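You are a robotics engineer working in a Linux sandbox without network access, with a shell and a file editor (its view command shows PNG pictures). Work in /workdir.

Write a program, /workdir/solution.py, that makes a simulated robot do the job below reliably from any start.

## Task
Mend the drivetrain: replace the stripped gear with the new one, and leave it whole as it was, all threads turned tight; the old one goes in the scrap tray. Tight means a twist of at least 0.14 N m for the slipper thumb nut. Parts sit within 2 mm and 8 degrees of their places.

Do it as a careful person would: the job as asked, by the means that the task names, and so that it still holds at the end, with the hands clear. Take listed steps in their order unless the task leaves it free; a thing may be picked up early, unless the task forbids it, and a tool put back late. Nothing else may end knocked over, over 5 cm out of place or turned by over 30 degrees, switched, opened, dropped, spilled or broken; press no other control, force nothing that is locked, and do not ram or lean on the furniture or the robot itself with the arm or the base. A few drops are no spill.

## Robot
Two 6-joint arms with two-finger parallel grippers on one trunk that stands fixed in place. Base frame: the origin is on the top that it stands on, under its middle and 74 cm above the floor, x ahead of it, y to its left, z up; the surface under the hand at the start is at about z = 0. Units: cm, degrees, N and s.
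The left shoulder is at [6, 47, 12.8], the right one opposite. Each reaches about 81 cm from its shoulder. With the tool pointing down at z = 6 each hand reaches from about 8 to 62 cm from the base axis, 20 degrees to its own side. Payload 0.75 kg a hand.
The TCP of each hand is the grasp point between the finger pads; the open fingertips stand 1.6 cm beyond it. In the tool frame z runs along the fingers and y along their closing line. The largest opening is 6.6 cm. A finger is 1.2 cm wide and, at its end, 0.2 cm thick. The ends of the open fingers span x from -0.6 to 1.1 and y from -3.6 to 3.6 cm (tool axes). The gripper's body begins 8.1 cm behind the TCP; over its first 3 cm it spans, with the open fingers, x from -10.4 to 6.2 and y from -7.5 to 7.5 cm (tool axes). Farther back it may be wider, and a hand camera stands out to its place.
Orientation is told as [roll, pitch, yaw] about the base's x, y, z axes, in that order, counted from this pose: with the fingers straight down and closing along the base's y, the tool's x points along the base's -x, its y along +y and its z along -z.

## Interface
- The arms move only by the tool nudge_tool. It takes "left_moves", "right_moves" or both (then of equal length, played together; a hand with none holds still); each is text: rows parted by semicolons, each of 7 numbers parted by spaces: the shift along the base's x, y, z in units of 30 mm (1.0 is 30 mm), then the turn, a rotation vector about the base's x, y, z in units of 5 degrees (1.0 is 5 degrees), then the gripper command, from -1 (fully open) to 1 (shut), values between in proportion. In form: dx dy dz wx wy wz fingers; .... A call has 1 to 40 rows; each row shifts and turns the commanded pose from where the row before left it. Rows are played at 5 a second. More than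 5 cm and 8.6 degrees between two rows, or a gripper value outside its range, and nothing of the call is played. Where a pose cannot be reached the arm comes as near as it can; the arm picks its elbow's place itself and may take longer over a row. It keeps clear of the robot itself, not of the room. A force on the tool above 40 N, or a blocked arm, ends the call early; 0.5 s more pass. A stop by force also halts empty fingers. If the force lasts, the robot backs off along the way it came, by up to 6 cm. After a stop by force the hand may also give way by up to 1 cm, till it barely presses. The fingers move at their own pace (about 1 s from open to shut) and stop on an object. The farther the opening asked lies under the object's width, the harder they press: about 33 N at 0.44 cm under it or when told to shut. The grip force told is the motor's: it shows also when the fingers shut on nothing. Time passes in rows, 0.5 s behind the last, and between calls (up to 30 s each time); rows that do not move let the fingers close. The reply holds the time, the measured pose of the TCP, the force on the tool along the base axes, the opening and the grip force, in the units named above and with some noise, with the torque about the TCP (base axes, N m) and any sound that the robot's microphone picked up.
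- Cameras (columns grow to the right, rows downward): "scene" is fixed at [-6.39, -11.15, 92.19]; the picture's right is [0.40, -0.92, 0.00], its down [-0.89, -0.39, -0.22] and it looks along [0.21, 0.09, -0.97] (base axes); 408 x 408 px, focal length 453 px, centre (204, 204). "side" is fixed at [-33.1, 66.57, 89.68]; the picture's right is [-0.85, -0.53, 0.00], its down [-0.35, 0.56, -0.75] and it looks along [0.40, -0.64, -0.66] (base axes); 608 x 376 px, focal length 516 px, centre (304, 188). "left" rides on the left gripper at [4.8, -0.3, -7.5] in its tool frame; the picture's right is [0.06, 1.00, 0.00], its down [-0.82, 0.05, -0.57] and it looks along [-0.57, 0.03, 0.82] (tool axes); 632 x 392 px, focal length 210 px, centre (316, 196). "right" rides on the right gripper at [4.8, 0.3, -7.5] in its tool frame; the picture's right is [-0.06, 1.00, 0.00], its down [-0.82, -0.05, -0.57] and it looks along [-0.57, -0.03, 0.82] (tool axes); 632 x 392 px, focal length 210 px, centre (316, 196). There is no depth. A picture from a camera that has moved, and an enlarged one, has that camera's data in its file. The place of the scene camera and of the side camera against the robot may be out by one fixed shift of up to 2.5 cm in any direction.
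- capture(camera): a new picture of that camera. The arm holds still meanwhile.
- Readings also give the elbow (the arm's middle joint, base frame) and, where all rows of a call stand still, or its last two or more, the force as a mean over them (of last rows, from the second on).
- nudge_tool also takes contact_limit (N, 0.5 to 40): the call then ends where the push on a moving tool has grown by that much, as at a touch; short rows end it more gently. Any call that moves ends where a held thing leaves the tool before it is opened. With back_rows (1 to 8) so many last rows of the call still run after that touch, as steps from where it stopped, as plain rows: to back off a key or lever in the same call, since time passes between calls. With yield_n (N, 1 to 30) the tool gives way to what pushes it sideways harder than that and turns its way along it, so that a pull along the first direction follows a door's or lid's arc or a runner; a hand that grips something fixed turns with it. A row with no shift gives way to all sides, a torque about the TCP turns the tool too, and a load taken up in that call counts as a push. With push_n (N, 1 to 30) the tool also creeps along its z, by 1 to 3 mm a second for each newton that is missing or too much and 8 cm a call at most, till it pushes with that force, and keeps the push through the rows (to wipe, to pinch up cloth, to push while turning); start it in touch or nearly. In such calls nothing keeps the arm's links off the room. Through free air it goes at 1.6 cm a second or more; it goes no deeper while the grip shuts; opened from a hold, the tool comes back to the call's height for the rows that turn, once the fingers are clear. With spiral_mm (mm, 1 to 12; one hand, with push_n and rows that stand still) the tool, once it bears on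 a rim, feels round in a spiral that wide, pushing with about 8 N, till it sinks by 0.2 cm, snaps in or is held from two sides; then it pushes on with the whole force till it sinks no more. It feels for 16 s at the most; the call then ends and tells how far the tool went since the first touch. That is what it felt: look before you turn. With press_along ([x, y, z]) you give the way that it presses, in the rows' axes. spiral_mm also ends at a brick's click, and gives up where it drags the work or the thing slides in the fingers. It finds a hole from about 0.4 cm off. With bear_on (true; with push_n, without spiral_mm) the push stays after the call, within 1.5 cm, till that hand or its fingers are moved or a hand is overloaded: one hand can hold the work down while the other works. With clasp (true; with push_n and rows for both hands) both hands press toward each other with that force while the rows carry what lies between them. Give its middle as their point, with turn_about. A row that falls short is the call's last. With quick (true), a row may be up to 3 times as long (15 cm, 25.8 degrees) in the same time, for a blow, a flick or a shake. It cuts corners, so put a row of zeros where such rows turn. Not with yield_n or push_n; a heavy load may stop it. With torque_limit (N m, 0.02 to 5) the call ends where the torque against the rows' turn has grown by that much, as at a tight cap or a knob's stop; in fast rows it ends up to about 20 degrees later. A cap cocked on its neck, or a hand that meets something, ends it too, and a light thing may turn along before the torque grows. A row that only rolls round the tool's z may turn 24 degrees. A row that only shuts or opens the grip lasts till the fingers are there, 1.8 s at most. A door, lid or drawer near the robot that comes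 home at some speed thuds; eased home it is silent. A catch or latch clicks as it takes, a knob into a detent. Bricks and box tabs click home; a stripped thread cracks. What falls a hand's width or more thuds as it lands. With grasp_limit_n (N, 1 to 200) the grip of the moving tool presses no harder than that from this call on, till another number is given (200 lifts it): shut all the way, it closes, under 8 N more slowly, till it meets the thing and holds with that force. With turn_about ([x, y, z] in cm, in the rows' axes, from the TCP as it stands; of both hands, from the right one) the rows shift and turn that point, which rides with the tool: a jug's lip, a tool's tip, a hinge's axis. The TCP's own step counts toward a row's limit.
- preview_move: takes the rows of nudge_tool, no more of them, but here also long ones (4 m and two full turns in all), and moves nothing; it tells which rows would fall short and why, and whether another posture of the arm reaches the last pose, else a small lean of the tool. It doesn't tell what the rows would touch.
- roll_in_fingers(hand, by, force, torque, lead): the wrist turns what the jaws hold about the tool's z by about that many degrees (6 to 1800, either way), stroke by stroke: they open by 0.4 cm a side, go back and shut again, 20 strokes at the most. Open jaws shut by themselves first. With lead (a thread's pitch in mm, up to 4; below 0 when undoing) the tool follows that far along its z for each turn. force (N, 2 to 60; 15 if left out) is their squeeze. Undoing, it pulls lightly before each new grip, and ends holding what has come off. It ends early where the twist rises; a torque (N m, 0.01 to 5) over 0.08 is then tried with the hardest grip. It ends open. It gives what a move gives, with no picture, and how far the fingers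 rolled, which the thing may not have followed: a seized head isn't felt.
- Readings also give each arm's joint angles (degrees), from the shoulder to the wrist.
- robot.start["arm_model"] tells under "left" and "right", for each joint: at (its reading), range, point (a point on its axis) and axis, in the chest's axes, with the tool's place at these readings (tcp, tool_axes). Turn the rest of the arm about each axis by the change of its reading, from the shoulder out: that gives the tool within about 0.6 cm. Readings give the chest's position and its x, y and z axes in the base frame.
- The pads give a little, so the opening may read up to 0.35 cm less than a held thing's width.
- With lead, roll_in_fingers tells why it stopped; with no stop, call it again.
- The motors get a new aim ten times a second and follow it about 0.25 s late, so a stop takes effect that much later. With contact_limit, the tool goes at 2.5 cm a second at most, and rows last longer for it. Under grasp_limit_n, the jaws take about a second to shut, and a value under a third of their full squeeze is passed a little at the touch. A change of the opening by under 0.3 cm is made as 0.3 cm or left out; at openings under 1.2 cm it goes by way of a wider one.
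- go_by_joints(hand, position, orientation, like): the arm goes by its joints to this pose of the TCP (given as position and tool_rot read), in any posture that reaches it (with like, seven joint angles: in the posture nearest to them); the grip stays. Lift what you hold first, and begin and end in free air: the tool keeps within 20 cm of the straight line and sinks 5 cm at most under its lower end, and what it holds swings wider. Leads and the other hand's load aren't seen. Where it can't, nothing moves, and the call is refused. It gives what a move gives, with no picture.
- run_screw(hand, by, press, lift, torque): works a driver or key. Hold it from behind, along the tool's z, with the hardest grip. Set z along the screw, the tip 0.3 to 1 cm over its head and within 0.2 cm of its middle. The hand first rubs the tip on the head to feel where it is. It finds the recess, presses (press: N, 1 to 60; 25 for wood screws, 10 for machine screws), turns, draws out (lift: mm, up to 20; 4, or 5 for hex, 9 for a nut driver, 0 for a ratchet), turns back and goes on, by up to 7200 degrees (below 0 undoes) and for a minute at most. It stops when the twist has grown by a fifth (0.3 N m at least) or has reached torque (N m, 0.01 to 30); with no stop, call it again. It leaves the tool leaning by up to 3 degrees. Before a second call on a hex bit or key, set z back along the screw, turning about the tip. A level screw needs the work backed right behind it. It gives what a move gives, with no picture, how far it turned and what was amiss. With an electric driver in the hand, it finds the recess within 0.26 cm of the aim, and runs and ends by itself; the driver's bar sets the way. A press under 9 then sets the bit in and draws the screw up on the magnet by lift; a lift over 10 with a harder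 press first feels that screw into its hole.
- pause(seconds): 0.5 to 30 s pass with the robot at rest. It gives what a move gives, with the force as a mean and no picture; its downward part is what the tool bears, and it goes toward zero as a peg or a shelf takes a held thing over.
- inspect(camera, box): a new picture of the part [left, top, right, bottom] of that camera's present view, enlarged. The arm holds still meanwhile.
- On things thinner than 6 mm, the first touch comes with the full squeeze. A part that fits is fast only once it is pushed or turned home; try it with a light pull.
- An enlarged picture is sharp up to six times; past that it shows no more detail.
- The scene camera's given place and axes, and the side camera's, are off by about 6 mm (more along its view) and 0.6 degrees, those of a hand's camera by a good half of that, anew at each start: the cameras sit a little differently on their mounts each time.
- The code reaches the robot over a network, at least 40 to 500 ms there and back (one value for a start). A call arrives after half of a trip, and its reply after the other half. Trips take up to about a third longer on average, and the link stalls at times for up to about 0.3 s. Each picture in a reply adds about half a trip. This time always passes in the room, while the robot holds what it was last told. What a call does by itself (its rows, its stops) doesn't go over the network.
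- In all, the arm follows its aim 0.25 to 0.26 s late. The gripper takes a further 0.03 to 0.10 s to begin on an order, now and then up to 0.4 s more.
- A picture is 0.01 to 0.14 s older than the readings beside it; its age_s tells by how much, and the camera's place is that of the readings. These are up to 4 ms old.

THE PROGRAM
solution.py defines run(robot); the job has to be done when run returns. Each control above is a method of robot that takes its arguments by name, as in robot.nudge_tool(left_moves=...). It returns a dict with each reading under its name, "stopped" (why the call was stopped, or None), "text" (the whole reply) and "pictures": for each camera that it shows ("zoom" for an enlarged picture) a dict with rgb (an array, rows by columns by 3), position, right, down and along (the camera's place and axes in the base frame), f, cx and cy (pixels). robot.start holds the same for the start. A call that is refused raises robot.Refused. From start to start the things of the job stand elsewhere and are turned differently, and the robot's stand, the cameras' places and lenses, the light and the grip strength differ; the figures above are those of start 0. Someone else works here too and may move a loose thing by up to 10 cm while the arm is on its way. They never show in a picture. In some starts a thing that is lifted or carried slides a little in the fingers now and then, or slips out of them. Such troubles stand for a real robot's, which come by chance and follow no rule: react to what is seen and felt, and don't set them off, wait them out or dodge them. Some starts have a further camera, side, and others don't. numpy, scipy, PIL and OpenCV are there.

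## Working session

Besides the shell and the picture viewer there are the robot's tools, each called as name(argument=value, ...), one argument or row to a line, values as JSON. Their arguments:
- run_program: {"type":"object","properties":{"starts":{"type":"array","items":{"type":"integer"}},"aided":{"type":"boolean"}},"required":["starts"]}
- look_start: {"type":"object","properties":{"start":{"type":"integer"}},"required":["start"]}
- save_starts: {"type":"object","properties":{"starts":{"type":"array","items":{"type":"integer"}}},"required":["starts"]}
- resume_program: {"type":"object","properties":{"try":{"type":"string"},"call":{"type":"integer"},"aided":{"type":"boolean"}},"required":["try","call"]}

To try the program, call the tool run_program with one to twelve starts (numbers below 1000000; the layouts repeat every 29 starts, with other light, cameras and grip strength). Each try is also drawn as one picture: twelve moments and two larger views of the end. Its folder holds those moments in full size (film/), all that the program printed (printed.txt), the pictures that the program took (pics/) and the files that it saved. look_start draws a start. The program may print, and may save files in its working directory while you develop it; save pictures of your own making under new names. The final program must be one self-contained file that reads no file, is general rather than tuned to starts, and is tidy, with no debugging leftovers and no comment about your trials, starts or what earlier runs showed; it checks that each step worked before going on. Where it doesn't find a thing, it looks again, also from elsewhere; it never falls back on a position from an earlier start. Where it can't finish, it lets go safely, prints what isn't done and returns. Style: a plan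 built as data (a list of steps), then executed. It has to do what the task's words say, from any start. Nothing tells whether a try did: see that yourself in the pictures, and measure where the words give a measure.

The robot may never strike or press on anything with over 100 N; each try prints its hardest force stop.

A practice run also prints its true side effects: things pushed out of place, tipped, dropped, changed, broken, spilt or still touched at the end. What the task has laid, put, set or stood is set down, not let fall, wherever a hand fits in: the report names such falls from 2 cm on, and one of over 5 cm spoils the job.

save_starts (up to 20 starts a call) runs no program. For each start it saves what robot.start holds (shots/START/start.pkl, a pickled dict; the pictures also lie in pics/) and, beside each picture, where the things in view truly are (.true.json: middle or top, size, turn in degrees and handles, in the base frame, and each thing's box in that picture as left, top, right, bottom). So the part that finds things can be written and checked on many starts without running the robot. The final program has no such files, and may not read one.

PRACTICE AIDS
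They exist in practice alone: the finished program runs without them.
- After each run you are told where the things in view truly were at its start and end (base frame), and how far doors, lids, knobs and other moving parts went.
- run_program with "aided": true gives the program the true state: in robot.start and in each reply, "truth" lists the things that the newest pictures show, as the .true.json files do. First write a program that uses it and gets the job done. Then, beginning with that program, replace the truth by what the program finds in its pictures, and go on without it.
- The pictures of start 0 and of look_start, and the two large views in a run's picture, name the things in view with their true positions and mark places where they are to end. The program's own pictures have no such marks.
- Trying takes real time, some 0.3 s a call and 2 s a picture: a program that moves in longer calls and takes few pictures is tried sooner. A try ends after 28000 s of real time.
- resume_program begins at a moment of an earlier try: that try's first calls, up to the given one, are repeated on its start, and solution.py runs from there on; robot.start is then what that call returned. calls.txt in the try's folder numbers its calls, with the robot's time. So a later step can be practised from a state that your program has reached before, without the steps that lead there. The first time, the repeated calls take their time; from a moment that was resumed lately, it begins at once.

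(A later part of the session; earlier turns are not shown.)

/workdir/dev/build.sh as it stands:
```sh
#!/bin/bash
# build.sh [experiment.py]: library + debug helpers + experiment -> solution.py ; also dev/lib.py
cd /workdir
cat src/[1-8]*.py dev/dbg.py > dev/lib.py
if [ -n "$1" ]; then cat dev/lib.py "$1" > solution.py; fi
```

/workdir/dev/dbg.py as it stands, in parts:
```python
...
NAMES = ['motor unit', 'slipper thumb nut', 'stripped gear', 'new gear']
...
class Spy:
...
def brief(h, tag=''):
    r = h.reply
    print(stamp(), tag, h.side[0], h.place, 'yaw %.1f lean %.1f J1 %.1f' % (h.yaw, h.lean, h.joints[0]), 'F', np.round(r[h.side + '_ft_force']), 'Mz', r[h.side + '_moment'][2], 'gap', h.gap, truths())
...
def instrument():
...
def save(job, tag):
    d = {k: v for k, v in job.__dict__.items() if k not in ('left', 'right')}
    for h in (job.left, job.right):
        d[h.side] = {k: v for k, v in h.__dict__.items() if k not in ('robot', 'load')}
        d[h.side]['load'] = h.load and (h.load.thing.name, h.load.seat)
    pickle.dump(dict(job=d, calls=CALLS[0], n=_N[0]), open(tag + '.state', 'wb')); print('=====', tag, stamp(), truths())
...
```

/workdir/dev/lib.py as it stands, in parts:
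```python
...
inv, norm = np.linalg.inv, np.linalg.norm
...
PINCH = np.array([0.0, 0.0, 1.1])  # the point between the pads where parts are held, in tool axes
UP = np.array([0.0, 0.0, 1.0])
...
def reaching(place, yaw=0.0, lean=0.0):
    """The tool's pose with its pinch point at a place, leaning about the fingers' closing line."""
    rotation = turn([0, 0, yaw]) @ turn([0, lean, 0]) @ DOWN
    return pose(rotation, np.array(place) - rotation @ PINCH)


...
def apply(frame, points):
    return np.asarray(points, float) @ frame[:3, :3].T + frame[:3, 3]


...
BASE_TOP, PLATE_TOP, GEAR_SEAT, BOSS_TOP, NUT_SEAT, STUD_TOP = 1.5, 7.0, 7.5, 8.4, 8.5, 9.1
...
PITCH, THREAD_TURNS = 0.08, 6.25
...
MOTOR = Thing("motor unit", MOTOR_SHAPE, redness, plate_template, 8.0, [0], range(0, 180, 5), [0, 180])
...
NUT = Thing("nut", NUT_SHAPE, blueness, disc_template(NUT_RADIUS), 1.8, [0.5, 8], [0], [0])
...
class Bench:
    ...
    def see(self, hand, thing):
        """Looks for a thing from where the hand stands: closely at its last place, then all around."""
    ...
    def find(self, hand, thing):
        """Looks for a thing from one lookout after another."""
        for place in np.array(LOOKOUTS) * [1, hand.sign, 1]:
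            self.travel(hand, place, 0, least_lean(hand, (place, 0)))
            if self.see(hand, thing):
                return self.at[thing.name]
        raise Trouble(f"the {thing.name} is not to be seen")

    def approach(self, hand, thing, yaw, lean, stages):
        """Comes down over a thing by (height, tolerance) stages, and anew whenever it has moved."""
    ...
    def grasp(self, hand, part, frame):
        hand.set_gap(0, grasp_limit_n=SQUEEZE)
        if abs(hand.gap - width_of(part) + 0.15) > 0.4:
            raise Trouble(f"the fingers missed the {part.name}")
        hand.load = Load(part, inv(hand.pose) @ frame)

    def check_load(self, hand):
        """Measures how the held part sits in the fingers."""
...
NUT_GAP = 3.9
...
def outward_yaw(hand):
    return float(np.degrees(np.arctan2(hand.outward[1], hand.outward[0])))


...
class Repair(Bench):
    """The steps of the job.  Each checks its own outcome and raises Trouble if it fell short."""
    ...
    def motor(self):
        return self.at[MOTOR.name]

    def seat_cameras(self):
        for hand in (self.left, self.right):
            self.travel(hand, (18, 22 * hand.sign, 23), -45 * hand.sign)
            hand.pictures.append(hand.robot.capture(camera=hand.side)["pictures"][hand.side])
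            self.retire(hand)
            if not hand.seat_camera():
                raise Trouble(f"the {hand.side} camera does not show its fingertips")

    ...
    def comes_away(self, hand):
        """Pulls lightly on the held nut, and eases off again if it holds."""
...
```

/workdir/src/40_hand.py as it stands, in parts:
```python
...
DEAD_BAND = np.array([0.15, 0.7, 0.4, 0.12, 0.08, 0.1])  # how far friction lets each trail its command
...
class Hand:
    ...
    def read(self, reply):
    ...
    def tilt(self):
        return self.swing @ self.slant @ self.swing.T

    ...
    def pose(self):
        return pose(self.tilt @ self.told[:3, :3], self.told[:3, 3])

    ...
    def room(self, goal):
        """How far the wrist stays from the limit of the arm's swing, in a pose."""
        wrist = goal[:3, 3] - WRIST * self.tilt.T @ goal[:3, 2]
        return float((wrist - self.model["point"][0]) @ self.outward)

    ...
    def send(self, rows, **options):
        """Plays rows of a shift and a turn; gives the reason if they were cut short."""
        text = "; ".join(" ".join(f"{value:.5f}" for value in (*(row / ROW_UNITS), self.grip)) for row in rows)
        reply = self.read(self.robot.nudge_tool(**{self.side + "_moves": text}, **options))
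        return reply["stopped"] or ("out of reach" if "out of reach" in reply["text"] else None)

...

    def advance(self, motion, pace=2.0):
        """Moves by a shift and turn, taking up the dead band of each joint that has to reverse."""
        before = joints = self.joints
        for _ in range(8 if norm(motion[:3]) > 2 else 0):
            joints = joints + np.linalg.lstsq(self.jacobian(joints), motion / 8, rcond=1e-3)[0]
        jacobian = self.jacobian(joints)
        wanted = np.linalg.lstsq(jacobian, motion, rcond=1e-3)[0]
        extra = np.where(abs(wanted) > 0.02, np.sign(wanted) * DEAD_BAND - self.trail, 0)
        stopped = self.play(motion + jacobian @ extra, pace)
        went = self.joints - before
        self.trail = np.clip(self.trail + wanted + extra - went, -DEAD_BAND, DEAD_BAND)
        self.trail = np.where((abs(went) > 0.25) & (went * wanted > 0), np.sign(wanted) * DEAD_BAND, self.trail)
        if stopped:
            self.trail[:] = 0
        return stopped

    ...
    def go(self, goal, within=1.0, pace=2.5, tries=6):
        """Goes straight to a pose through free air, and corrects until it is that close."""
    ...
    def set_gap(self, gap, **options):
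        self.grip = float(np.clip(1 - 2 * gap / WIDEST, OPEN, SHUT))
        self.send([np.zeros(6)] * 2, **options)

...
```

```bash
cd /workdir && grep -v '^   go\|  grasp\|  see' runs/023_start0/printed.txt | cut -c1-200 | head -120
```

```text
c88 t138 roll -165 r [18.502  0.092 12.03 ] yaw -59.6 lean 0.5 J1 73.9 F [ 3.  9. -1.] Mz 0.02 gap 1.95 mot[19.7, -2.2, 4.5] y-70 t0 sli[19.2, -0.3, 11.6] y144 t1
c89 t140 roll 165 r [18.342  0.199 12.09 ] yaw 104.6 lean -1.1 J1 73.9 F [ 0.  3. -4.] Mz -0.02 gap 1.95 mot[19.7, -2.2, 4.5] y-70 t0 sli[19.1, -0.3, 11.7] y-52 t1
  load v002 nut [-0.05 -0.01 -0.93] lean [-0.7 -1.2] yaw 15.6 share 0.98 52 gap 1.95 mot[19.7, -2.2, 4.5] y-70 t0 sli[19.1, -0.3, 11.7] y-52 t1
  load v004 nut [ 0.02 -0.   -0.92] lean [ 0.3 -0.6] yaw 15.2 share 0.94 49 gap 1.98 mot[19.8, -2.2, 4.5] y-70 t0 sli[19.2, -0.6, 10.0] y-52 t1
   rel [ 0.01 -0.04  9.42] lean [-0.2 -0. ] yaw -170.4
c99 t148 aligned r [18.431 -0.313 10.48 ] yaw 104.6 lean 0.4 J1 73.7 F [-2. -7.  1.] Mz -0.01 gap 1.95 mot[19.8, -2.2, 4.5] y-70 t0 sli[19.2, -0.7, 10.1] y-52 t1
c100 t150 sink r [18.546  0.075 10.16 ] yaw 104.5 lean -0.4 J1 73.7 F [ 2.  7. 13.] Mz 0.05 gap 1.95 mot[19.8, -2.2, 4.5] y-70 t0 sli[19.3, -0.4, 9.7] y-52 t1
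time_s: 149.8
left_position: [23.7, 32.28, 22.18]
left_tool_rot: [-0.3, 0.0, -0.1]
left_ft_force: [0.1, 0.2, -0.3]
left_mean force: [0.08, -0.04, 0.15]
left_moment: [-0.04, 0.0, -0.01]
left_finger_gap: 6.6
left_grasp_force: 0.1
left_joint angles: [39.5, -24.5, 0.0, 115.3, 0.3, 89.0, 39.4]
left_elbow: [0.59, 51.49, 42.59]
right_position: [18.56, 0.07, 11.26]
right_tool_rot: [2.0, -3.2, 104.5]
right_ft_force: [1.6, 7.3, 12.8]
right_mean force: [0.13, -0.57, 5.23]
right_moment: [-0.48, 0.14, 0.05]
right_finger_gap: 1.95
right_grasp_force: 19.1
right_joint angles: [73.7, 26.5, 0.0, 74.7, 3.4, 77.2
   rel [-0.32  0.21  9.1 ] lean [0.3 0.7] yaw -170.5
c100 t150 sunk r [18.546  0.075 10.16 ] yaw 104.5 lean -0.4 J1 73.7 F [ 2.  7. 13.] Mz 0.05 gap 1.95 mot[19.8, -2.2, 4.5] y-70 t0 sli[19.3, -0.4, 9.7] y-52 t1
   rel [-0.35  0.23  9.1 ] lean [0.3 0.8] yaw -170.5
c101 t151 rest r [18.556  0.107 10.16 ] yaw 104.6 lean -0.5 J1 73.7 F [ 2.  7. 12.] Mz -0.02 gap 1.95 mot[19.8, -2.2, 4.5] y-70 t0 sli[19.3, -0.3, 9.7] y-52 t1
c102 t152 roll -45 r [18.728  0.045 10.15 ] yaw 60.1 lean -0.2 J1 73.7 F [3. 6. 6.] Mz 0.03 gap 1.95 mot[19.8, -2.2, 4.5] y-70 t0 sli[19.5, -0.4, 9.8] y-97 t0
   rel [-0.21  0.38  9.09] lean [ 0.9 -0.2] yaw 145.1
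c102 t152 turned r [18.728  0.045 10.15 ] yaw 60.1 lean -0.2 J1 73.7 F [3. 6. 6.] Mz 0.03 gap 1.95 mot[19.8, -2.2, 4.5] y-70 t0 sli[19.5, -0.4, 9.8] y-97 t0
c103 t154 roll -45 r [18.719 -0.05  10.15 ] yaw 14.8 lean 0.0 J1 73.8 F [-1. -6.  1.] Mz 0.01 gap 1.95 mot[19.8, -2.2, 4.5] y-70 t0 sli[19.5, -0.5, 9.8] y-142 t0
   rel [-0.11  0.33  9.09] lean [ 0.2 -0.9] yaw 99.8
c103 t154 turned r [18.719 -0.05  10.15 ] yaw 14.8 lean 0.0 J1 73.8 F [-1. -6.  1.] Mz 0.01 gap 1.95 mot[19.8, -2.2, 4.5] y-70 t0 sli[19.5, -0.5, 9.8] y-142 t0
c104 t155 roll -45 r [18.731 -0.083 10.13 ] yaw -29.9 lean -0.1 J1 73.8 F [ -2. -10.   4.] Mz 0.03 gap 1.95 mot[19.8, -2.2, 4.5] y-70 t0 sli[19.5, -0.5, 9.7] y173 t1
   rel [-0.07  0.31  9.07] lean [-0.5 -1. ] yaw 55.1
c104 t155 turned r [18.731 -0.083 10.13 ] yaw -29.9 lean -0.1 J1 73.8 F [ -2. -10.   4.] Mz 0.03 gap 1.95 mot[19.8, -2.2, 4.5] y-70 t0 sli[19.5, -0.5, 9.7] y173 t1
c105 t156 roll -45 r [18.804  0.053 10.13 ] yaw -75.1 lean 0.1 J1 73.8 F [ 2.  1. 10.] Mz 0.02 gap 1.95 mot[19.8, -2.2, 4.5] y-70 t0 sli[19.5, -0.4, 9.7] y128 t0
   rel [-0.19  0.42  9.07] lean [-0.7 -0.2] yaw 9.9
c105 t156 turned r [18.804  0.053 10.13 ] yaw -75.1 lean 0.1 J1 73.8 F [ 2.  1. 10.] Mz 0.02 gap 1.95 mot[19.8, -2.2, 4.5] y-70 t0 sli[19.5, -0.4, 9.7] y128 t0
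comes away False
   rel [-0.09  0.01  9.  ] lean [-1.1 -0.6] yaw 9.7
c107 t159 pulled r [18.459 -0.168 10.06 ] yaw -75.3 lean -0.4 J1 74.0 F [ 1.  5. 18.] Mz 0.01 gap 1.95 mot[19.8, -2.2, 4.5] y-70 t0 sli[19.2, -0.6, 9.7] y128 t0
c109 t164 roll 180 r [19.042 -0.381  9.18 ] yaw 103.7 lean 0.5 J1 73.2 F [3. 2. 3.] Mz -0.04 gap 3.89 mot[19.8, -2.2, 4.5] y-70 t0 sli[19.2, -0.7, 9.7] y128 t0
c114 t170 roll -190 r [18.369 -0.292 10.14 ] yaw -84.7 lean -0.1 J1 74.1 F [-1. -1. -3.] Mz 0.02 gap 1.95 mot[19.7, -2.2, 4.5] y-69 t0 sli[19.1, -0.8, 9.6] y-63 t0
c116 t174 roll 190 r [18.459 -0.21  10.28 ] yaw 104.6 lean -0.6 J1 73.8 F [ 4. 14. -1.] Mz 0.02 gap 3.86 mot[19.7, -2.2, 4.5] y-69 t0 sli[19.1, -0.8, 9.6] y-63 t0
c120 t180 roll -190 r [18.267 -0.323 10.01 ] yaw -83.9 lean -0.3 J1 74.6 F [-1. -5. -6.] Mz -0.03 gap 1.95 mot[19.6, -2.3, 4.5] y-69 t0 sli[19.0, -0.8, 9.6] y116 t0
c122 t184 roll 189 r [18.246 -0.306 10.   ] yaw 104.7 lean -0.1 J1 74.3 F [ 1.  3. -3.] Mz 0.03 gap 3.86 mot[19.6, -2.3, 4.5] y-69 t0 sli[19.0, -0.9, 9.6] y116 t0
c125 t189 roll -190 r [18.282 -0.697  9.98 ] yaw -84.3 lean -1.0 J1 74.4 F [ -4. -15.  -4.] Mz 0.07 gap 1.98 mot[19.6, -2.3, 4.5] y-69 t0 sli[19.0, -0.9, 9.6] y-63 t0
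c127 t193 roll 190 r [18.379 -0.316 10.15 ] yaw 104.4 lean -0.1 J1 74.3 F [ 2.  7. -1.] Mz -0.06 gap 3.86 mot[19.6, -2.3, 4.5] y-69 t0 sli[19.0, -0.9, 9.6] y-64 t0
c134 t201 roll -190 r [18.294 -0.576  9.94 ] yaw -84.9 lean -0.4 J1 74.5 F [ -3. -13.  -7.] Mz 0.02 gap 1.95 mot[19.6, -2.3, 4.5] y-69 t0 sli[19.0, -0.9, 9.5] y117 t0
c136 t205 roll 190 r [18.344 -0.299 10.09 ] yaw 104.5 lean -0.4 J1 74.4 F [ 3. 13.  1.] Mz 0.04 gap 3.86 mot[19.6, -2.3, 4.5] y-69 t0 sli[19.0, -0.9, 9.5] y117 t0
c140 t211 roll -190 r [18.246 -0.266  9.48 ] yaw -84.0 lean -0.4 J1 74.6 F [-1.  1.  1.] Mz 0.06 gap 1.95 mot[19.6, -2.3, 4.5] y-69 t0 sli[19.0, -0.9, 9.5] y-64 t0
c142 t215 roll 189 r [18.245 -0.474  9.44 ] yaw 104.6 lean 0.8 J1 74.4 F [1. 6. 3.] Mz 0.03 gap 3.86 mot[19.6, -2.3, 4.5] y-69 t0 sli[19.0, -0.9, 9.5] y-64 t0
c147 t222 roll -190 r [18.283 -0.567  9.78 ] yaw -84.2 lean -0.4 J1 74.2 F [ -3. -12.   0.] Mz 0.06 gap 1.95 mot[19.6, -2.3, 4.5] y-69 t0 sli[19.0, -0.9, 9.4] y117 t0
c149 t226 roll 189 r [18.015 -0.31   9.7  ] yaw 104.5 lean -0.1 J1 74.4 F [-0.  0.  1.] Mz 0.05 gap 3.86 mot[19.6, -2.3, 4.5] y-69 t0 sli[19.0, -0.9, 9.4] y117 t0
c154 t232 roll -190 r [18.093 -0.417 10.1  ] yaw -84.1 lean 0.1 J1 74.5 F [ -4. -13.  -4.] Mz 0.05 gap 1.98 mot[19.5, -2.4, 4.5] y-68 t0 sli[18.8, -1.0, 9.4] y-62 t0
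c156 t236 roll 189 r [18.013 -0.278 10.25 ] yaw 104.8 lean -0.7 J1 74.3 F [ 2.  9. -1.] Mz 0.01 gap 3.86 mot[19.4, -2.4, 4.5] y-68 t0 sli[18.8, -1.0, 9.4] y-62 t0
c161 t243 roll -190 r [18.089 -0.745  9.67 ] yaw -84.6 lean -0.8 J1 74.3 F [-3. -9. -2.] Mz 0.02 gap 1.98 mot[19.4, -2.4, 4.5] y-68 t0 sli[18.8, -0.9, 9.4] y117 t0
c163 t247 roll 190 r [18.057 -0.322  9.85 ] yaw 104.3 lean -0.5 J1 74.3 F [-0. -0. -6.] Mz -0.02 gap 3.89 mot[19.4, -2.4, 4.5] y-68 t0 sli[18.8, -0.9, 9.4] y117 t0
c166 t252 roll -190 r [18.068 -0.69   9.87 ] yaw -84.7 lean -0.5 J1 74.3 F [-2. -8. -0.] Mz 0.06 gap 1.98 mot[19.4, -2.4, 4.5] y-68 t0 sli[18.8, -0.9, 9.3] y-63 t0
c168 t256 roll 190 r [18.016 -0.226 10.04 ] yaw 104.9 lean -0.8 J1 74.3 F [ 1.  4. -2.] Mz 0.01 gap 3.86 mot[19.4, -2.4, 4.5] y-68 t0 sli[18.8, -0.9, 9.3] y-63 t0
===== nearly c173 t260 mot[19.4, -2.4, 4.5] y-68 t0 sli[18.8, -0.9, 9.3] y-64 t0
c174 t262 roll -10 r [18.032 -0.231  9.83 ] yaw 95.8 lean -0.5 J1 74.3 F [ 3. 10. -0.] Mz 0.07 gap 2.05 mot[19.4, -2.4, 4.5] y-68 t0 sli[18.8, -0.9, 9.3] y-72 t0
c175 t263 roll -10 r [18.083 -0.169  9.83 ] yaw 85.1 lean -0.6 J1 74.3 F [ 1.  2. -2.] Mz -0.07 gap 1.98 mot[19.4, -2.4, 4.5] y-68 t0 sli[18.8, -0.9, 9.3] y-76 t0
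c176 t264 roll -10 r [18.136 -0.18   9.83 ] yaw 75.6 lean -0.4 J1 74.2 F [ 3. 10. -0.] Mz 0.11 gap 1.98 mot[19.4, -2.4, 4.5] y-68 t0 sli[18.8, -0.9, 9.3] y-85 t0
c177 t265 roll -10 r [18.206 -0.199  9.83 ] yaw 65.5 lean -0.4 J1 74.2 F [ 4. 11.  0.] Mz 0.06 gap 1.98 mot[19.4, -2.4, 4.5] y-68 t0 sli[18.8, -0.9, 9.3] y-95 t0
c178 t266 roll -10 r [18.259 -0.22   9.83 ] yaw 55.4 lean -0.4 J1 74.2 F [ 4. 12.  1.] Mz -0.01 gap 1.98 mot[19.4, -2.4, 4.5] y-68 t0 sli[18.8, -0.9, 9.3] y-104 t0
c179 t267 roll -10 r [18.308 -0.27   9.8  ] yaw 45.6 lean -0.3 J1 74.1 F [ 4. 11. -0.] Mz 0.03 gap 1.98 mot[19.4, -2.4, 4.5] y-68 t0 sli[18.8, -0.9, 9.3] y-114 t0
c180 t268 roll -10 r [18.349 -0.31   9.8  ] yaw 35.3 lean -0.3 J1 74.1 F [ 4. 11.  0.] Mz 0.02 gap 1.98 mot[19.4, -2.4, 4.5] y-68 t0 sli[18.8, -0.9, 9.3] y-124 t0
c181 t269 roll -10 r [18.37  -0.352  9.82 ] yaw 25.1 lean -0.2 J1 74.0 F [ 3.  6. -0.] Mz 0.03 gap 1.98 mot[19.4, -2.4, 4.5] y-68 t0 sli[18.8, -0.9, 9.3] y-134 t0
c182 t270 roll -10 r [18.39  -0.405  9.81 ] yaw 15.2 lean -0.1 J1 74.0 F [4. 9. 0.] Mz 0.05 gap 1.98 mot[19.4, -2.4, 4.5] y-68 t0 sli[18.8, -0.9, 9.3] y-144 t0
c183 t271 roll -10 r [18.411 -0.488  9.8  ] yaw 5.3 lean -0.0 J1 74.0 F [-1. -5.  1.] Mz 0.02 gap 1.98 mot[19.4, -2.4, 4.5] y-68 t0 sli[18.8, -0.9, 9.3] y-154 t0
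c184 t272 roll -10 r [18.411 -0.531  9.81 ] yaw -4.7 lean -0.0 J1 74.0 F [-2. -8. -2.] Mz 0.05 gap 1.98 mot[19.4, -2.4, 4.5] y-68 t0 sli[18.8, -0.9, 9.3] y-164 t0
c185 t273 roll -10 r [18.395 -0.584  9.81 ] yaw -14.8 lean -0.3 J1 74.1 F [ 1. -1. -1.] Mz 0.08 gap 1.98 mot[19.4, -2.4, 4.5] y-68 t0 sli[18.8, -0.9, 9.3] y-174 t0
c186 t274 roll -10 r [18.382 -0.637  9.8  ] yaw -24.5 lean -0.3 J1 74.1 F [3. 5. 1.] Mz 0.09 gap 1.98 mot[19.4, -2.4, 4.5] y-68 t0 sli[18.8, -0.9, 9.3] y177 t0
c187 t275 roll -10 r [18.312 -0.678  9.82 ] yaw -34.7 lean -0.3 J1 74.2 F [ 1. -1. -0.] Mz 0.08 gap 1.98 mot[19.4, -2.4, 4.5] y-68 t0 sli[18.8, -0.9, 9.3] y167 t0
c188 t276 roll -10 r [18.201 -0.668  9.8  ] yaw -44.4 lean -0.3 J1 74.3 F [ 0. -5. -0.] Mz 0.07 gap 1.98 mot[19.3, -2.4, 4.5] y-69 t0 sli[18.7, -0.9, 9.3] y157 t0
c189 t277 roll -10 r [18.079 -0.649  9.79 ] yaw -54.5 lean -0.3 J1 74.4 F [-2. -9.  0.] Mz 0.07 gap 1.98 mot[19.2, -2.3, 4.5] y-70 t0 sli[18.6, -0.8, 9.3] y147 t0
c190 t278 roll -10 r [18.009 -0.662  9.79 ] yaw -64.3 lean -0.5 J1 74.4 F [-0. -2. -1.] Mz 0.08 gap 1.98 mot[19.2, -2.3, 4.5] y-70 t0 sli[18.6, -0.8, 9.3] y137 t0
c191 t279 roll -10 r [17.955 -0.673  9.79 ] yaw -74.5 lean -0.6 J1 74.4 F [-2. -8. -1.] Mz 0.06 gap 1.98 mot[19.2, -2.3, 4.5] y-70 t0 sli[18.6, -0.8, 9.3] y127 t0
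c192 t280 roll -10 r [17.895 -0.684  9.77 ] yaw -84.4 lean -0.7 J1 74.5 F [ -7. -22.  -5.] Mz 0.06 gap 1.98 mot[19.1, -2.3, 4.5] y-70 t0 sli[18.6, -0.8, 9.3] y117 t0
c194 t285 roll 190 r [18.077 -0.114 10.12 ] yaw 104.5 lean -0.9 J1 74.3 F [-0.  1. -4.] Mz -0.03 gap 3.86 mot[19.1, -2.3, 4.5] y-70 t0 sli[18.6, -0.8, 9.3] y117 t0
c200 t290 roll -10 r [17.852 -0.305  9.58 ] yaw 95.5 lean -0.2 J1 74.7 F [ 3. 10.  0.] Mz 0.0 gap 2.05 mot[19.1, -2.3, 4.5] y-70 t0 sli[18.6, -0.8, 9.3] y109 t0
c201 t292 roll -10 r [17.839 -0.378  9.58 ] yaw 85.1 lean -0.1 J1 74.7 F [ 2.  8. -0.] Mz 0.0 gap 1.98 mot[19.1, -2.3, 4.5] y-70 t0 sli[18.6, -0.8, 9.3] y104 t0
c202 t293 roll -10 r [17.841 -0.378  9.58 ] yaw 75.2 lean -0.1 J1 74.7 F [ 4. 11.  0.] Mz 0.03 gap 1.98 mot[19.1, -2.3, 4.5] y-70 t0 sli[18.6, -0.8, 9.3] y94 t0
c203 t294 roll -10 r [17.832 -0.38   9.58 ] yaw 65.3 lean -0.0 J1 74.8 F [ 4. 11. -0.] Mz 0.02 gap 1.98 mot[19.1, -2.3, 4.5] y-70 t0 sli[18.6, -0.8, 9.3] y84 t0
c204 t295 roll -10 r [17.824 -0.38   9.58 ] yaw 55.5 lean -0.1 J1 74.8 F [2. 8. 0.] Mz 0.05 gap 1.98 mot[19.1, -2.3, 4.5] y-70 t0 sli[18.6, -0.8, 9.3] y75 t0
c205 t296 roll -10 r [17.825 -0.37   9.58 ] yaw 45.3 lean -0.2 J1 74.8 F [ 2.  8. -2.] Mz 0.05 gap 1.98 mot[19.1, -2.3, 4.5] y-70 t0 sli[18.6, -0.8, 9.3] y65 t0
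c206 t297 roll -10 r [17.815 -0.369  9.57 ] yaw 35.3 lean -0.2 J1 74.9 F [ 3. 10.  0.] Mz 0.06 gap 1.98 mot[19.1, -2.3, 4.5] y-70 t0 sli[18.6, -0.8, 9.3] y55 t0
c207 t298 roll -10 r [17.817 -0.359  9.57 ] yaw 25.5 lean -0.4 J1 74.9 F [ 3. 10.  1.] Mz 0.02 gap 1.98 mot[19.1, -2.3, 4.5] y-70 t0 sli[18.6, -0.8, 9.3] y45 t0
c208 t299 roll -10 r [17.807 -0.359  9.57 ] yaw 15.4 lean -0.4 J1 74.9 F [2. 8. 0.] Mz 0.0 gap 1.98 mot[19.1, -2.3, 4.5] y-70 t0 sli[18.6, -0.8, 9.3] y35 t0
c209 t300 roll -10 r [17.807 -0.349  9.57 ] yaw 5.2 lean -0.3 J1 74.9 F [ 3.  8. -0.] Mz 0.02 gap 1.98 mot[19.1, -2.3, 4.5] y-70 t0 sli[18.6, -0.8, 9.3] y25 t0
c210 t301 roll -10 r [17.809 -0.349  9.57 ] yaw -4.5 lean -0.5 J1 74.9 F [ 1.  1. -4.] Mz 0.02 gap 1.98 mot[19.1, -2.3, 4.5] y-70 t0 sli[18.6, -0.8, 9.3] y15 t0
c211 t302 roll -10 r [17.799 -0.348  9.57 ] yaw -14.6 lean -0.4 J1 74.9 F [ 1.  3. -3.] Mz 0.03 gap 1.95 mot[19.1, -2.3, 4.5] y-70 t0 sli[18.6, -0.8, 9.3] y5 t0
c212 t304 roll -10 r [17.799 -0.339  9.57 ] yaw -24.6 lean -0.4 J1 74.9 F [ 2.  8. -0.] Mz 0.01 gap 1.95 mot[19.1, -2.3, 4.5] y-70 t0 sli[18.6, -0.8, 9.3] y-4 t0
c213 t305 roll -10 r [17.797 -0.339  9.57 ] yaw -34.8 lean -0.3 J1 74.9 F [ 2.  6. -1.] Mz 0.01 gap 1.95 mot[19.1, -2.3, 4.5] y-70 t0 sli[18.6, -0.8, 9.3] y-14 t0
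c214 t306 roll -10 r [17.789 -0.328  9.57 ] yaw -44.6 lean -0.3 J1 74.9 F [ 3.  4. -3.] Mz 0.05 gap 1.95 mot[19.1, -2.3, 4.5] y-70 t0 sli[18.6, -0.8, 9.3] y-24 t0
c215 t307 roll -10 r [17.799 -0.318  9.57 ] yaw -54.5 lean -0.2 J1 74.9 F [ 1.  2. -1.] Mz 0.04 gap 1.95 mot[19.1, -2.3, 4.5] y-70 t0 sli[18.6, -0.8, 9.3] y-34 t0
c216 t308 roll -10 r [17.799 -0.318  9.57 ] yaw -64.7 lean -0.1 J1 74.9 F [ 3.  5. -2.] Mz 0.0 gap 1.95 mot[19.1, -2.3, 4.5] y-70 t0 sli[18.6, -0.8, 9.3] y-44 t0
c217 t309 roll -10 r [17.807 -0.318  9.57 ] yaw -74.8 lean -0.0 J1 74.9 F [ 1.  3. -2.] Mz 0.05 gap 1.95 mot[19.1, -2.3, 4.5] y-70 t0 sli[18.6, -0.8, 9.2] y-54 t0
c218 t310 roll -10 r [17.816 -0.329  9.57 ] yaw -84.6 lean 0.0 J1 74.9 F [ 2.  1. -3.] Mz 0.02 gap 1.95 mot[19.1, -2.3, 4.5] y-70 t0 sli[18.6, -0.8, 9.2] y-64 t0
c220 t314 roll 190 r [17.639 -0.474  9.67 ] yaw 104.3 lean 0.2 J1 74.9 F [-0. -2. -5.] Mz -0.03 gap 3.86 mot[19.1, -2.3, 4.5] y-70 t0 sli[18.6, -0.8, 9.2] y-64 t0
c224 t318 roll -10 r [17.8   -0.277  9.37 ] yaw 96.1 lean -0.2 J1 74.7 F [ -4. -11.  -1.] Mz 0.05 gap 2.08 mot[19.1, -2.3, 4.5] y-70 t0 sli[18.6, -0.8, 9.2] y-73 t0
c225 t319 roll -10 r [17.82  -0.288  9.36 ] yaw 86.2 lean -0.1 J1 74.7 F [ -4. -12.  -0.] Mz 0.05 gap 2.08 mot[19.1, -2.3, 4.5] y-70 t0 sli[18.6, -0.8, 9.2] y-83 t0
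c226 t320 roll -10 r [17.83  -0.278  9.36 ] yaw 76.1 lean -0.1 J1 74.7 F [-2. -6.  2.] Mz 0.06 gap 2.08 mot[19.1, -2.3, 4.5] y-70 t0 sli[18.6, -0.8, 9.2] y-93 t0
c227 t321 roll -10 r [17.86  -0.266  9.36 ] yaw 66.1 lean -0.2 J1 74.7 F [-3. -8.  0.] Mz 0.03 gap 2.05 mot[19.1, -2.3, 4.5] y-70 t0 sli[18.6, -0.8, 9.2] y-100 t0
c228 t322 roll -10 r [17.872 -0.278  9.35 ] yaw 55.9 lean -0.1 J1 74.7 F [0. 1. 4.] Mz 0.03 gap 2.05 mot[19.1, -2.3, 4.5] y-70 t0 sli[18.6, -0.8, 9.2] y-110 t0
c229 t324 roll -10 r [17.922 -0.235  9.35 ] yaw 45.8 lean -0.3 J1 74.6 F [-3. -9. -0.] Mz 0.03 gap 1.98 mot[19.1, -2.3, 4.5] y-70 t0 sli[18.6, -0.8, 9.2] y-114 t0
c230 t325 roll -10 r [17.933 -0.258  9.35 ] yaw 36.1 lean -0.2 J1 74.6 F [2. 8. 9.] Mz 0.07 gap 1.98 mot[19.1, -2.3, 4.5] y-70 t0 sli[18.6, -0.8, 9.2] y-124 t0
c231 t326 roll -10 r [17.944 -0.278  9.34 ] yaw 25.6 lean -0.2 J1 74.6 F [-1. -2.  2.] Mz -0.02 gap 1.98 mot[19.1, -2.3, 4.5] y-70 t0 sli[18.6, -0.8, 9.2] y-134 t0
c232 t327 roll -10 r [17.972 -0.308  9.33 ] yaw 16.2 lean -0.1 J1 74.6 F [-0. -3.  5.] Mz 0.11 gap 1.98 mot[19.1, -2.3, 4.5] y-70 t0 sli[18.6, -0.8, 9.2] y-143 t0
c233 t328 roll -10 r [17.974 -0.341  9.32 ] yaw 6.1 lean -0.2 J1 74.6 F [ 2.  9. 10.] Mz 0.09 gap 1.98 mot[19.1, -2.3, 4.5] y-70 t0 sli[18.6, -0.8, 9.2] y-153 t0
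c234 t329 roll -10 r [17.974 -0.37   9.33 ] yaw -4.3 lean -0.2 J1 74.6 F [2. 3. 8.] Mz 0.03 gap 1.98 mot[19.1, -2.3, 4.5] y-70 t0 sli[18.6, -0.8, 9.2] y-164 t0
c235 t330 roll -10 r [17.975 -0.391  9.33 ] yaw -14.2 lean -0.3 J1 74.6 F [1. 2. 7.] Mz 0.04 gap 1.98 mot[19.1, -2.3, 4.5] y-70 t0 sli[18.6, -0.8, 9.2] y-173 t0
c236 t331 roll -10 r [17.964 -0.422  9.32 ] yaw -24.0 lean -0.2 J1 74.6 F [-1. -2.  6.] Mz 0.06 gap 1.98 mot[19.1, -2.3, 4.5] y-70 t0 sli[18.6, -0.8, 9.2] y177 t0
c237 t332 roll -10 r [17.955 -0.423  9.3  ] yaw -33.8 lean -0.3 J1 74.6 F [-0. -2.  3.] Mz 0.08 gap 1.98 mot[19.1, -2.3, 4.5] y-70 t0 sli[18.6, -0.8, 9.2] y167 t0
c238 t333 roll -10 r [17.934 -0.445  9.29 ] yaw -44.1 lean -0.3 J1 74.6 F [-1. -8.  4.] Mz 0.01 gap 1.98 mot[19.1, -2.3, 4.5] y-70 t0 sli[18.6, -0.8, 9.2] y157 t0
c239 t334 roll -10 r [17.912 -0.466  9.29 ] yaw -54.2 lean -0.3 J1 74.6 F [-3. -8.  4.] Mz 0.05 gap 1.98 mot[19.1, -2.3, 4.5] y-70 t0 sli[18.6, -0.8, 9.2] y147 t0
```

```bash
cd /workdir && grep -v '^   go' runs/023_start0/printed.txt | cut -c1-200 | sed -n '/^c239/,/^c262/p'; sed -n 5,45p runs/023_start0/printed.txt | grep '  go\|see'
```

```text
c239 t334 roll -10 r [17.912 -0.466  9.29 ] yaw -54.2 lean -0.3 J1 74.6 F [-3. -8.  4.] Mz 0.05 gap 1.98 mot[19.1, -2.3, 4.5] y-70 t0 sli[18.6, -0.8, 9.2] y147 t0
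c240 t336 roll -10 r [17.882 -0.498  9.3  ] yaw -63.9 lean -0.4 J1 74.7 F [ -3. -11.   3.] Mz 0.03 gap 1.98 mot[19.1, -2.3, 4.5] y-70 t0 sli[18.6, -0.8, 9.2] y137 t0
c241 t336 roll -10 r [17.861 -0.508  9.3  ] yaw -74.0 lean -0.4 J1 74.7 F [ -3. -10.   4.] Mz 0.05 gap 1.98 mot[19.1, -2.3, 4.5] y-70 t0 sli[18.6, -0.8, 9.2] y127 t0
c242 t338 roll -10 r [17.831 -0.508  9.3  ] yaw -84.3 lean -0.4 J1 74.7 F [ -3. -12.  -1.] Mz 0.04 gap 1.98 mot[19.1, -2.3, 4.5] y-70 t0 sli[18.6, -0.8, 9.2] y117 t0
c244 t342 roll 189 r [17.81 -0.34  9.3 ] yaw 104.7 lean -0.0 J1 74.7 F [ -4. -11.  -1.] Mz 0.02 gap 3.86 mot[19.1, -2.3, 4.5] y-70 t0 sli[18.6, -0.8, 9.2] y117 t0
  see v017 r motor unit [17.82 -0.36  0.16] lean [ 0. -0.] yaw -70.2 share 1.00 155 tilt [-2.4 -2. ]
  grasp nut [ 0.09 -0.01 -0.95] lean [-0. -0.] yaw -175.2 gap 2.05
c248 t346 roll -10 r [17.822 -0.439  9.62 ] yaw 95.3 lean -0.1 J1 74.7 F [ 2. 11.  0.] Mz 0.09 gap 1.98 mot[19.1, -2.3, 4.5] y-70 t0 sli[18.6, -0.8, 9.2] y114 t0
c249 t347 roll -10 r [17.81  -0.428  9.62 ] yaw 85.6 lean -0.1 J1 74.7 F [1. 7. 1.] Mz 0.06 gap 1.98 mot[19.1, -2.3, 4.5] y-70 t0 sli[18.6, -0.8, 9.2] y104 t0
c250 t348 roll -10 r [17.799 -0.428  9.62 ] yaw 75.7 lean -0.1 J1 74.7 F [ 3.  9. -0.] Mz 0.08 gap 1.98 mot[19.1, -2.3, 4.5] y-70 t0 sli[18.6, -0.8, 9.2] y94 t0
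c251 t349 roll -10 r [17.79  -0.416  9.62 ] yaw 65.9 lean -0.2 J1 74.7 F [ 0. 11.  0.] Mz 0.12 gap 1.98 mot[19.1, -2.3, 4.5] y-70 t0 sli[18.6, -0.8, 9.2] y85 t0
c252 t350 roll -10 r [17.78  -0.406  9.62 ] yaw 55.9 lean -0.2 J1 74.7 F [-2. -3. -4.] Mz 0.07 gap 1.98 mot[19.1, -2.3, 4.5] y-70 t0 sli[18.6, -0.8, 9.2] y76 t0
c253 t351 roll -10 r [17.784 -0.396  9.62 ] yaw 46.4 lean -0.3 J1 74.8 F [ 2. 12. -0.] Mz 0.14 gap 1.95 mot[19.1, -2.3, 4.5] y-70 t0 sli[18.6, -0.8, 9.2] y68 t0
c254 t352 roll -10 r [17.784 -0.385  9.63 ] yaw 36.8 lean -0.3 J1 74.8 F [2. 9. 0.] Mz 0.2 gap 1.95 mot[19.1, -2.3, 4.5] y-70 t0 sli[18.6, -0.8, 9.2] y60 t0
c255 t354 roll -10 r [17.784 -0.384  9.64 ] yaw 27.3 lean -0.3 J1 74.8 F [ 3. 10.  0.] Mz 0.31 gap 1.98 mot[19.1, -2.3, 4.5] y-70 t0 sli[18.6, -0.8, 9.2] y53 t0
c256 t355 roll -10 r [17.716 -0.417  9.65 ] yaw 17.1 lean -0.4 J1 74.9 F [-1. -1. -2.] Mz 0.28 gap 2.01 mot[19.1, -2.3, 4.5] y-70 t0 sli[18.6, -0.8, 9.2] y49 t0
c257 t356 roll -10 r [17.553 -0.419  9.64 ] yaw 6.8 lean -0.1 J1 75.1 F [ 1. 10. -0.] Mz 0.21 gap 2.08 mot[19.1, -2.3, 4.5] y-70 t0 sli[18.6, -0.8, 9.2] y49 t0
c258 t358 roll -10 r [17.331 -0.304  9.66 ] yaw -4.2 lean -0.0 J1 75.2 F [-2. -0. -2.] Mz 0.06 gap 1.95 mot[19.1, -2.3, 4.5] y-70 t0 sli[18.6, -0.8, 9.2] y49 t0
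c259 t359 roll -10 r [17.191 -0.212  9.66 ] yaw -13.2 lean 0.1 J1 75.5 F [-1.  6.  0.] Mz 0.16 gap 1.91 mot[19.1, -2.3, 4.5] y-70 t0 sli[18.6, -0.8, 9.2] y49 t0
c260 t360 roll -10 r [17.187 -0.149  9.67 ] yaw -22.7 lean -0.1 J1 75.6 F [-1.  0. -5.] Mz 0.21 gap 1.85 mot[19.2, -2.3, 4.5] y-71 t0 sli[18.6, -0.8, 9.2] y48 t0
c261 t362 roll -10 r [17.054  0.089  9.75 ] yaw -34.0 lean 0.4 J1 75.7 F [ 0. 11.  1.] Mz 0.0 gap 1.55 mot[19.1, -2.4, 4.5] y-71 t0 sli[18.6, -0.9, 9.2] y48 t0
c262 t363 roll -10 r [16.995  0.132  9.79 ] yaw -43.0 lean 0.6 J1 75.8 F [-3.  2. -4.] Mz 0.09 gap 1.39 mot[19.1, -2.5, 4.5] y-70 t0 sli[18.6, -1.0, 9.2] y48 t0
  see v001 r motor unit [18.44 -0.28  0.15] lean [0. 0.] yaw -69.6 share 1.00 133 tilt [-2.3 -2. ]
   go r [18.4 -0.2 11.6] in 0.1 n 2  [-0.06  0.01  0.11 -0.02 -0.26 -0.1 ]
  see v003 r motor unit [18.46 -0.28  0.14] lean [ 0. -0.] yaw -69.7 share 1.00 144 tilt [-2.4 -2. ]
   go r [18.5 -0.3 11.6] in 0.05 n 4  [ 0.03  0.02 -0.02  0.09 -0.23  0.  ]
```

```bash
cd /workdir && python - <<'EOF'
p='src/40_hand.py'; s=open(p).read()
s=s.replace('''    def advance(self, motion, pace=2.0):''','''    def take_up(self, motion):
        """The extra command, as a shift and turn, that takes up the dead bands before a motion."""
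        jacobian = self.jacobian(self.joints)
        wanted = np.linalg.lstsq(jacobian, motion / norm(motion), rcond=1e-3)[0]
        trail = np.where(abs(wanted) > 0.03, np.sign(wanted) * DEAD_BAND, self.trail)
        extra, self.trail = jacobian @ (trail - self.trail), trail
        return extra

    def twist(self, angle, step=8.0, **options):
        """Turns the hand about the upright through its pinch point, counter-clockwise as seen from above."""
        count = int(np.clip(np.ceil(abs(angle) / step), 1, 39))
        turning = self.tilt.T @ UP * angle / count

        def heading():
            return np.r_[np.cross(self.told[:3, :3] @ PINCH, np.radians(turning)), turning]

        rows = [self.take_up(heading())] + [np.r_[0, 0, 0, turning]] * count
        stopped = self.send(rows, turn_about=list(self.told[:3, :3] @ PINCH), **options)
        self.take_up(heading())
        return stopped

    def advance(self, motion, pace=2.0):''')
open(p,'w').write(s)
EOF
cat > dev/e.py <<'EOF'
def stroke_for(hand, place):
    best = outward_yaw(hand)
    yaws = [y for y in np.arange(best - 75, best + 76, 5) if hand.room(reaching(place, y, 30)) > 1.0]
    return min(yaws), max(yaws)
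def run(robot):
    instrument(); NAMES[:] = NAMES[:2]
    job = Repair(Spy(robot)); hand = job.right
    job.seat_cameras()
    job.find(hand, MOTOR)
    lo, hi = stroke_for(hand, job.motor[:3, 3]); print('stroke', lo, hi)
    hand.set_gap(NUT_GAP)
    job.approach(hand, MOTOR, lo, 30, [(11.2, 0.15)])
    for sgn in (1, -1):
        p0 = hand.place
        for k in range(4):
            hand.twist(sgn * (hi - lo) / 4); brief(hand, 'air %s' % (hand.place - p0).round(2))
        job.see(hand, MOTOR)
    for k in range(30):
        rise = PITCH * min(job.undone, THREAD_TURNS)
        hand.go(reaching(apply(job.motor, (NUT_SEAT + rise + 1.1) * UP), lo, 30), 0.2)
        job.grasp(hand, NUT, job.motor @ pose(place=(0, 0, NUT_SEAT + rise)))
        p0, y0 = hand.place, hand.yaw
        n = 4 if k in (0, 2) else 1
        for j in range(n):
            hand.twist((hi - lo) / n); brief(hand, 'turn %s' % (hand.place - p0).round(2))
        job.undone += (hand.yaw - y0) / 360
        if job.undone > THREAD_TURNS - 0.5 and job.comes_away(hand):
            hand.advance(np.array([0, 0, 1.0, 0, 0, 0]), 0.4); job.check_load(hand); break
        hand.load = None; hand.set_gap(NUT_GAP)
        hand.twist(lo - hand.yaw); brief(hand, 'back %s' % (hand.place - p0).round(2))
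        job.see(hand, MOTOR)
    print(job.undone); save(job, 'off'); print('.' * 1500)
EOF
dev/build.sh dev/e.py; python -c "import solution"
```

```text
(no output)
```

run_program(
  starts=[15,0],
  aided=true,
)

```text
start 15: the program ran to its end; ended at 353 s after 183 calls; force stops 0; side effects: sp nut is still touched; picture: runs/024_start15/film.png
truly, at the start (base frame, cm): motor unit middle [11.7, -4.4, 4.5], turned -87.0 degrees; new gear middle [11.0, 16.1, 1.9], turned -79.0 degrees; slipper thumb nut middle [11.6, -2.8, 9.2], turned -87.0 degrees; stripped gear middle [11.6, -2.8, 8.0], turned -87.0 degrees; scrap top [10.8, -25.8, 0.4], turned -118.0 degrees; leaflet middle [36.4, -8.6, 13.3], turned -80.0 degrees; spares board middle [8.5, 15.6, 1.0], turned -79.0 degrees; scrap tray middle [10.8, -25.8, 1.4], turned -118.0 degrees; orange phase lead middle [35.4, -50.9, 1.0]; orange bullet plug middle [44.6, -48.7, 1.3], turned -90.0 degrees; second lead board middle [37.8, -50.9, 0.4], turned -90.0 degrees; orange bullet plug middle [44.6, -53.1, 1.3], turned -90.0 degrees; blue phase lead middle [35.4, 36.7, 1.0]
truly, at the end (base frame, cm): motor unit middle [11.7, -4.4, 4.5], turned -87.0 degrees; new gear middle [11.0, 16.1, 1.9], turned -79.0 degrees; slipper thumb nut middle [11.6, -2.5, 10.7], turned -74.0 degrees; stripped gear middle [11.6, -2.8, 8.0], turned -90.0 degrees; scrap top [10.8, -25.8, 0.4], turned -118.0 degrees; spares board middle [8.5, 15.6, 1.0], turned -79.0 degrees; leaflet middle [36.4, -8.6, 13.3], turned -80.0 degrees; blue phase lead middle [35.4, 36.7, 1.0]; scrap tray middle [10.8, -25.8, 1.4], turned -118.0 degrees; first lead board middle [37.8, 41.2, 0.4], turned -90.0 degrees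; yellow phase lead middle [35.3, 45.7, 1.0]; blue bullet plug middle [44.5, 34.5, 1.3], turned -90.0 degrees; blue bullet plug middle [44.5, 38.9, 1.3], turned -90.0 degrees; yellow bullet plug middle [44.5, 43.5, 1.3], turned -90.0 degrees
  0.04 0.12] r [11.789 -2.935 10.184] yaw 34.6 lean 31.7 J1 73.1 F [ -6. -19.  -0.] Mz -0.12 gap 1.97 mot[11.7, -4.4, 4.5] y-87 t0 sli[11.6, -2.8, 9.7] y-164 t0
c176 t342 back [0.28 0.05 0.27] r [11.962 -2.921 10.339] yaw -64.1 lean 29.1 J1 72.4 F [ 4. 13. -0.] Mz 0.07 gap 3.89 mot[11.7, -4.4, 4.5] y-87 t0 sli[11.6, -2.8, 9.7] y-164 t0
  see v028 r motor unit [11.61 -2.92  0.06] lean [-0.  0.] yaw -90.9 share 0.95 138 tilt [ 1.  -2.1]
   go r [11.8 -3.4 11.1] in 0.2 n 1  [-0.03  0.03  0.04  0.3   0.64  0.28]
  grasp nut [-0.12 -0.05 -1.1 ] lean [ 0. -0.] yaw -26.5 gap 2.04
c180 t350 turn [0.07 0.1  0.09] r [11.781 -2.903 10.243] yaw 35.1 lean 31.6 J1 73.1 F [ -5. -18.   0.] Mz -0.09 gap 1.97 mot[11.7, -4.4, 4.5] y-87 t0 sli[11.6, -2.7, 9.7] y-74 t0
  load v029 nut [-0.04 -0.03 -1.14] lean [-0.8  1.5] yaw -26.5 share 0.88 70 gap 1.97 mot[11.7, -4.4, 4.5] y-87 t0 sli[11.6, -2.5, 10.7] y-74 t0
6.6090205728218
===== off c183 t353 mot[11.7, -4.4, 4.5] y-87 t0 sli[11.6, -2.5, 10.7] y-74 t0
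............................................................................................................................................................................................................................................................................................................................................................................................................................................................................................................................................................................................................................................................................................................................................................................................................................................................................................................................................................................................................................................................................................................................................................................................................................................................................................................................................................................................................................................................................................................................................................

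start 0: the program crashed; ended at 280 s after 147 calls; force stops 10, the hardest at 40 N; side effects: sp nut is still touched; picture: runs/024_start0/film.png
truly, at the start (base frame, cm): motor unit middle [19.8, -2.2, 4.5], turned -69.0 degrees; new gear middle [18.2, 19.0, 1.9], turned -96.0 degrees; slipper thumb nut middle [19.3, -0.7, 9.2], turned -69.0 degrees; stripped gear middle [19.3, -0.7, 8.0], turned -69.0 degrees; scrap top [16.3, -24.1, 0.4], turned -67.0 degrees; leaflet middle [43.0, 0.1, 13.3], turned -78.0 degrees; spares board middle [15.7, 19.2, 1.0], turned -96.0 degrees; scrap tray middle [16.3, -24.1, 1.4], turned -67.0 degrees; orange phase lead middle [40.4, -45.9, 1.0]; orange bullet plug middle [49.6, -43.7, 1.3], turned -90.0 degrees; second lead board middle [42.8, -45.9, 0.4], turned -90.0 degrees; orange bullet plug middle [49.6, -48.1, 1.3], turned -90.0 degrees; blue phase lead middle [40.4, 41.7, 1.0]; blue bullet plug middle [49.5, 39.5, 1.3], turned -90.0 degrees; blue bullet plug middle [49.5, 43.9, 1.3], turned -90.0 degrees; first lead board middle [42.8, 46.2, 0.4], turned -90.0 degrees
truly, at the end (base frame, cm): motor unit middle [19.8, 1.0, 4.5], turned -77.0 degrees; new gear middle [18.2, 19.0, 1.9], turned -96.0 degrees; slipper thumb nut middle [19.5, 1.4, 9.6], turned 92.0 degrees; stripped gear middle [19.4, 2.5, 8.1], turned -77.0 degrees; scrap top [16.3, -24.1, 0.4], turned -67.0 degrees; spares board middle [15.7, 19.2, 1.0], turned -96.0 degrees; leaflet middle [43.0, 0.1, 13.3], turned -78.0 degrees; scrap tray middle [16.3, -24.1, 1.4], turned -67.0 degrees; blue phase lead middle [40.4, 41.7, 1.0]; first lead board middle [42.8, 46.2, 0.4], turned -90.0 degrees; yellow phase lead middle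 [40.3, 50.7, 1.0]; blue bullet plug middle [49.5, 39.5, 1.3], turned -90.0 degrees; blue bullet plug middle [49.5, 43.9, 1.3], turned -90.0 degrees; yellow bullet plug middle [49.5, 48.5, 1.3], turned -90.0 degrees; yellow bullet plug middle [49.5, 52.9, 1.3], turned -90.0 degrees
[19.6, 2.0, 9.7] y-162 t0
  see v021 r motor unit [19.28  2.37  0.54] lean [-0.  0.] yaw -74.9 share 0.98 164 tilt [-2.7 -1.1]
   go r [19.3  1.8 11.5] in 0.2 n 1  [-0.15  0.04  0.08  0.19 -0.04  0.3 ]
  grasp nut [-0.01 -0.07 -1.09] lean [ 0. -0.] yaw 14.4 gap 2.01
  !! c132 None None ['right hand out of reach, approached as far as the arm can: row 16 (row 16: joint 5 at its end (1 is at the shoulder); short by 0.2 cm and 4.0 degrees)']
c132 t256 turn [0.03 0.81 1.15] r [19.381  3.167 11.719] yaw 24.4 lean 30.1 J1 66.0 F [-4.  1.  7.] Mz -0.18 gap 1.98 mot[20.0, 0.5, 4.5] y-74 t0 sli[19.6, 2.0, 9.7] y-43 t0
c136 t263 back [ 0.33 -0.02  0.11] r [19.685  2.34  10.676] yaw -88.4 lean 28.8 J1 69.5 F [ 7. 13. -1.] Mz 0.02 gap 3.86 mot[19.8, 0.7, 4.5] y-76 t0 sli[19.4, 2.3, 9.7] y-42 t0
  see v022 r motor unit [19.2   2.65  0.51] lean [ 0. -0.] yaw -76.8 share 0.98 175 tilt [-2.7 -1.1]
   go r [19.2  2.1 11.5] in 0.2 n 1  [-0.1   0.12 -0.   -0.02  0.32  0.11]
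  grasp nut [-0.14 -0.05 -1.09] lean [-0. -0.] yaw 12.8 gap 2.11
  !! c140 None None ['right hand out of reach, approached as far as the arm can: row 16 (row 16: joint 5 at its end (1 is at the shoulder); short by 0.2 cm and 6.0 degrees)']
c140 t270 turn [-0.32  0.72  0.8 ] r [18.926  3.228 11.37 ] yaw 23.2 lean 31.2 J1 66.3 F [ -8. -12.   6.] Mz -0.59 gap 1.98 mot[19.8, 0.7, 4.5] y-76 t0 sli[19.5, 2.3, 9.7] y93 t0
c144 t276 back [0.49 0.1  0.15] r [19.736  2.61  10.716] yaw -89.0 lean 28.8 J1 69.9 F [ 5. 14. -0.] Mz 0.06 gap 3.86 mot[19.8, 1.0, 4.5] y-77 t0 sli[20.3, 2.2, 9.5] y86 t19
  see v023 r motor unit [19.17  2.92  0.52] lean [-0. -0.] yaw -78.1 share 0.99 175 tilt [-2.7 -1.1]
   go r [19.2  2.4 11.6] in 0.2 n 1  [-0.13  0.08  0.05  0.11  0.61  0.18]
Traceback (most recent call last):
  File "solution.py", line 956, in run
    job.grasp(hand, NUT, job.motor @ pose(place=(0, 0, NUT_SEAT + rise)))
    ~~~~~~~~~^^^^^^^^^^^^^^^^^^^^^^^^^^^^^^^^^^^^^^^^^^^^^^^^^^^^^^^^^^^^
  File "solution.py", line 898, in new
    c0 = CALLS[0]; out = old(self, *a, **k); after(self, a, k, out, CALLS[0] - c0); return out
                         ~~~^^^^^^^^^^^^^^^
  File "solution.py", line 697, in grasp
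    raise Trouble(f"the fingers missed the {part.name}")
<run_path>.Trouble: the fingers missed the nut
```

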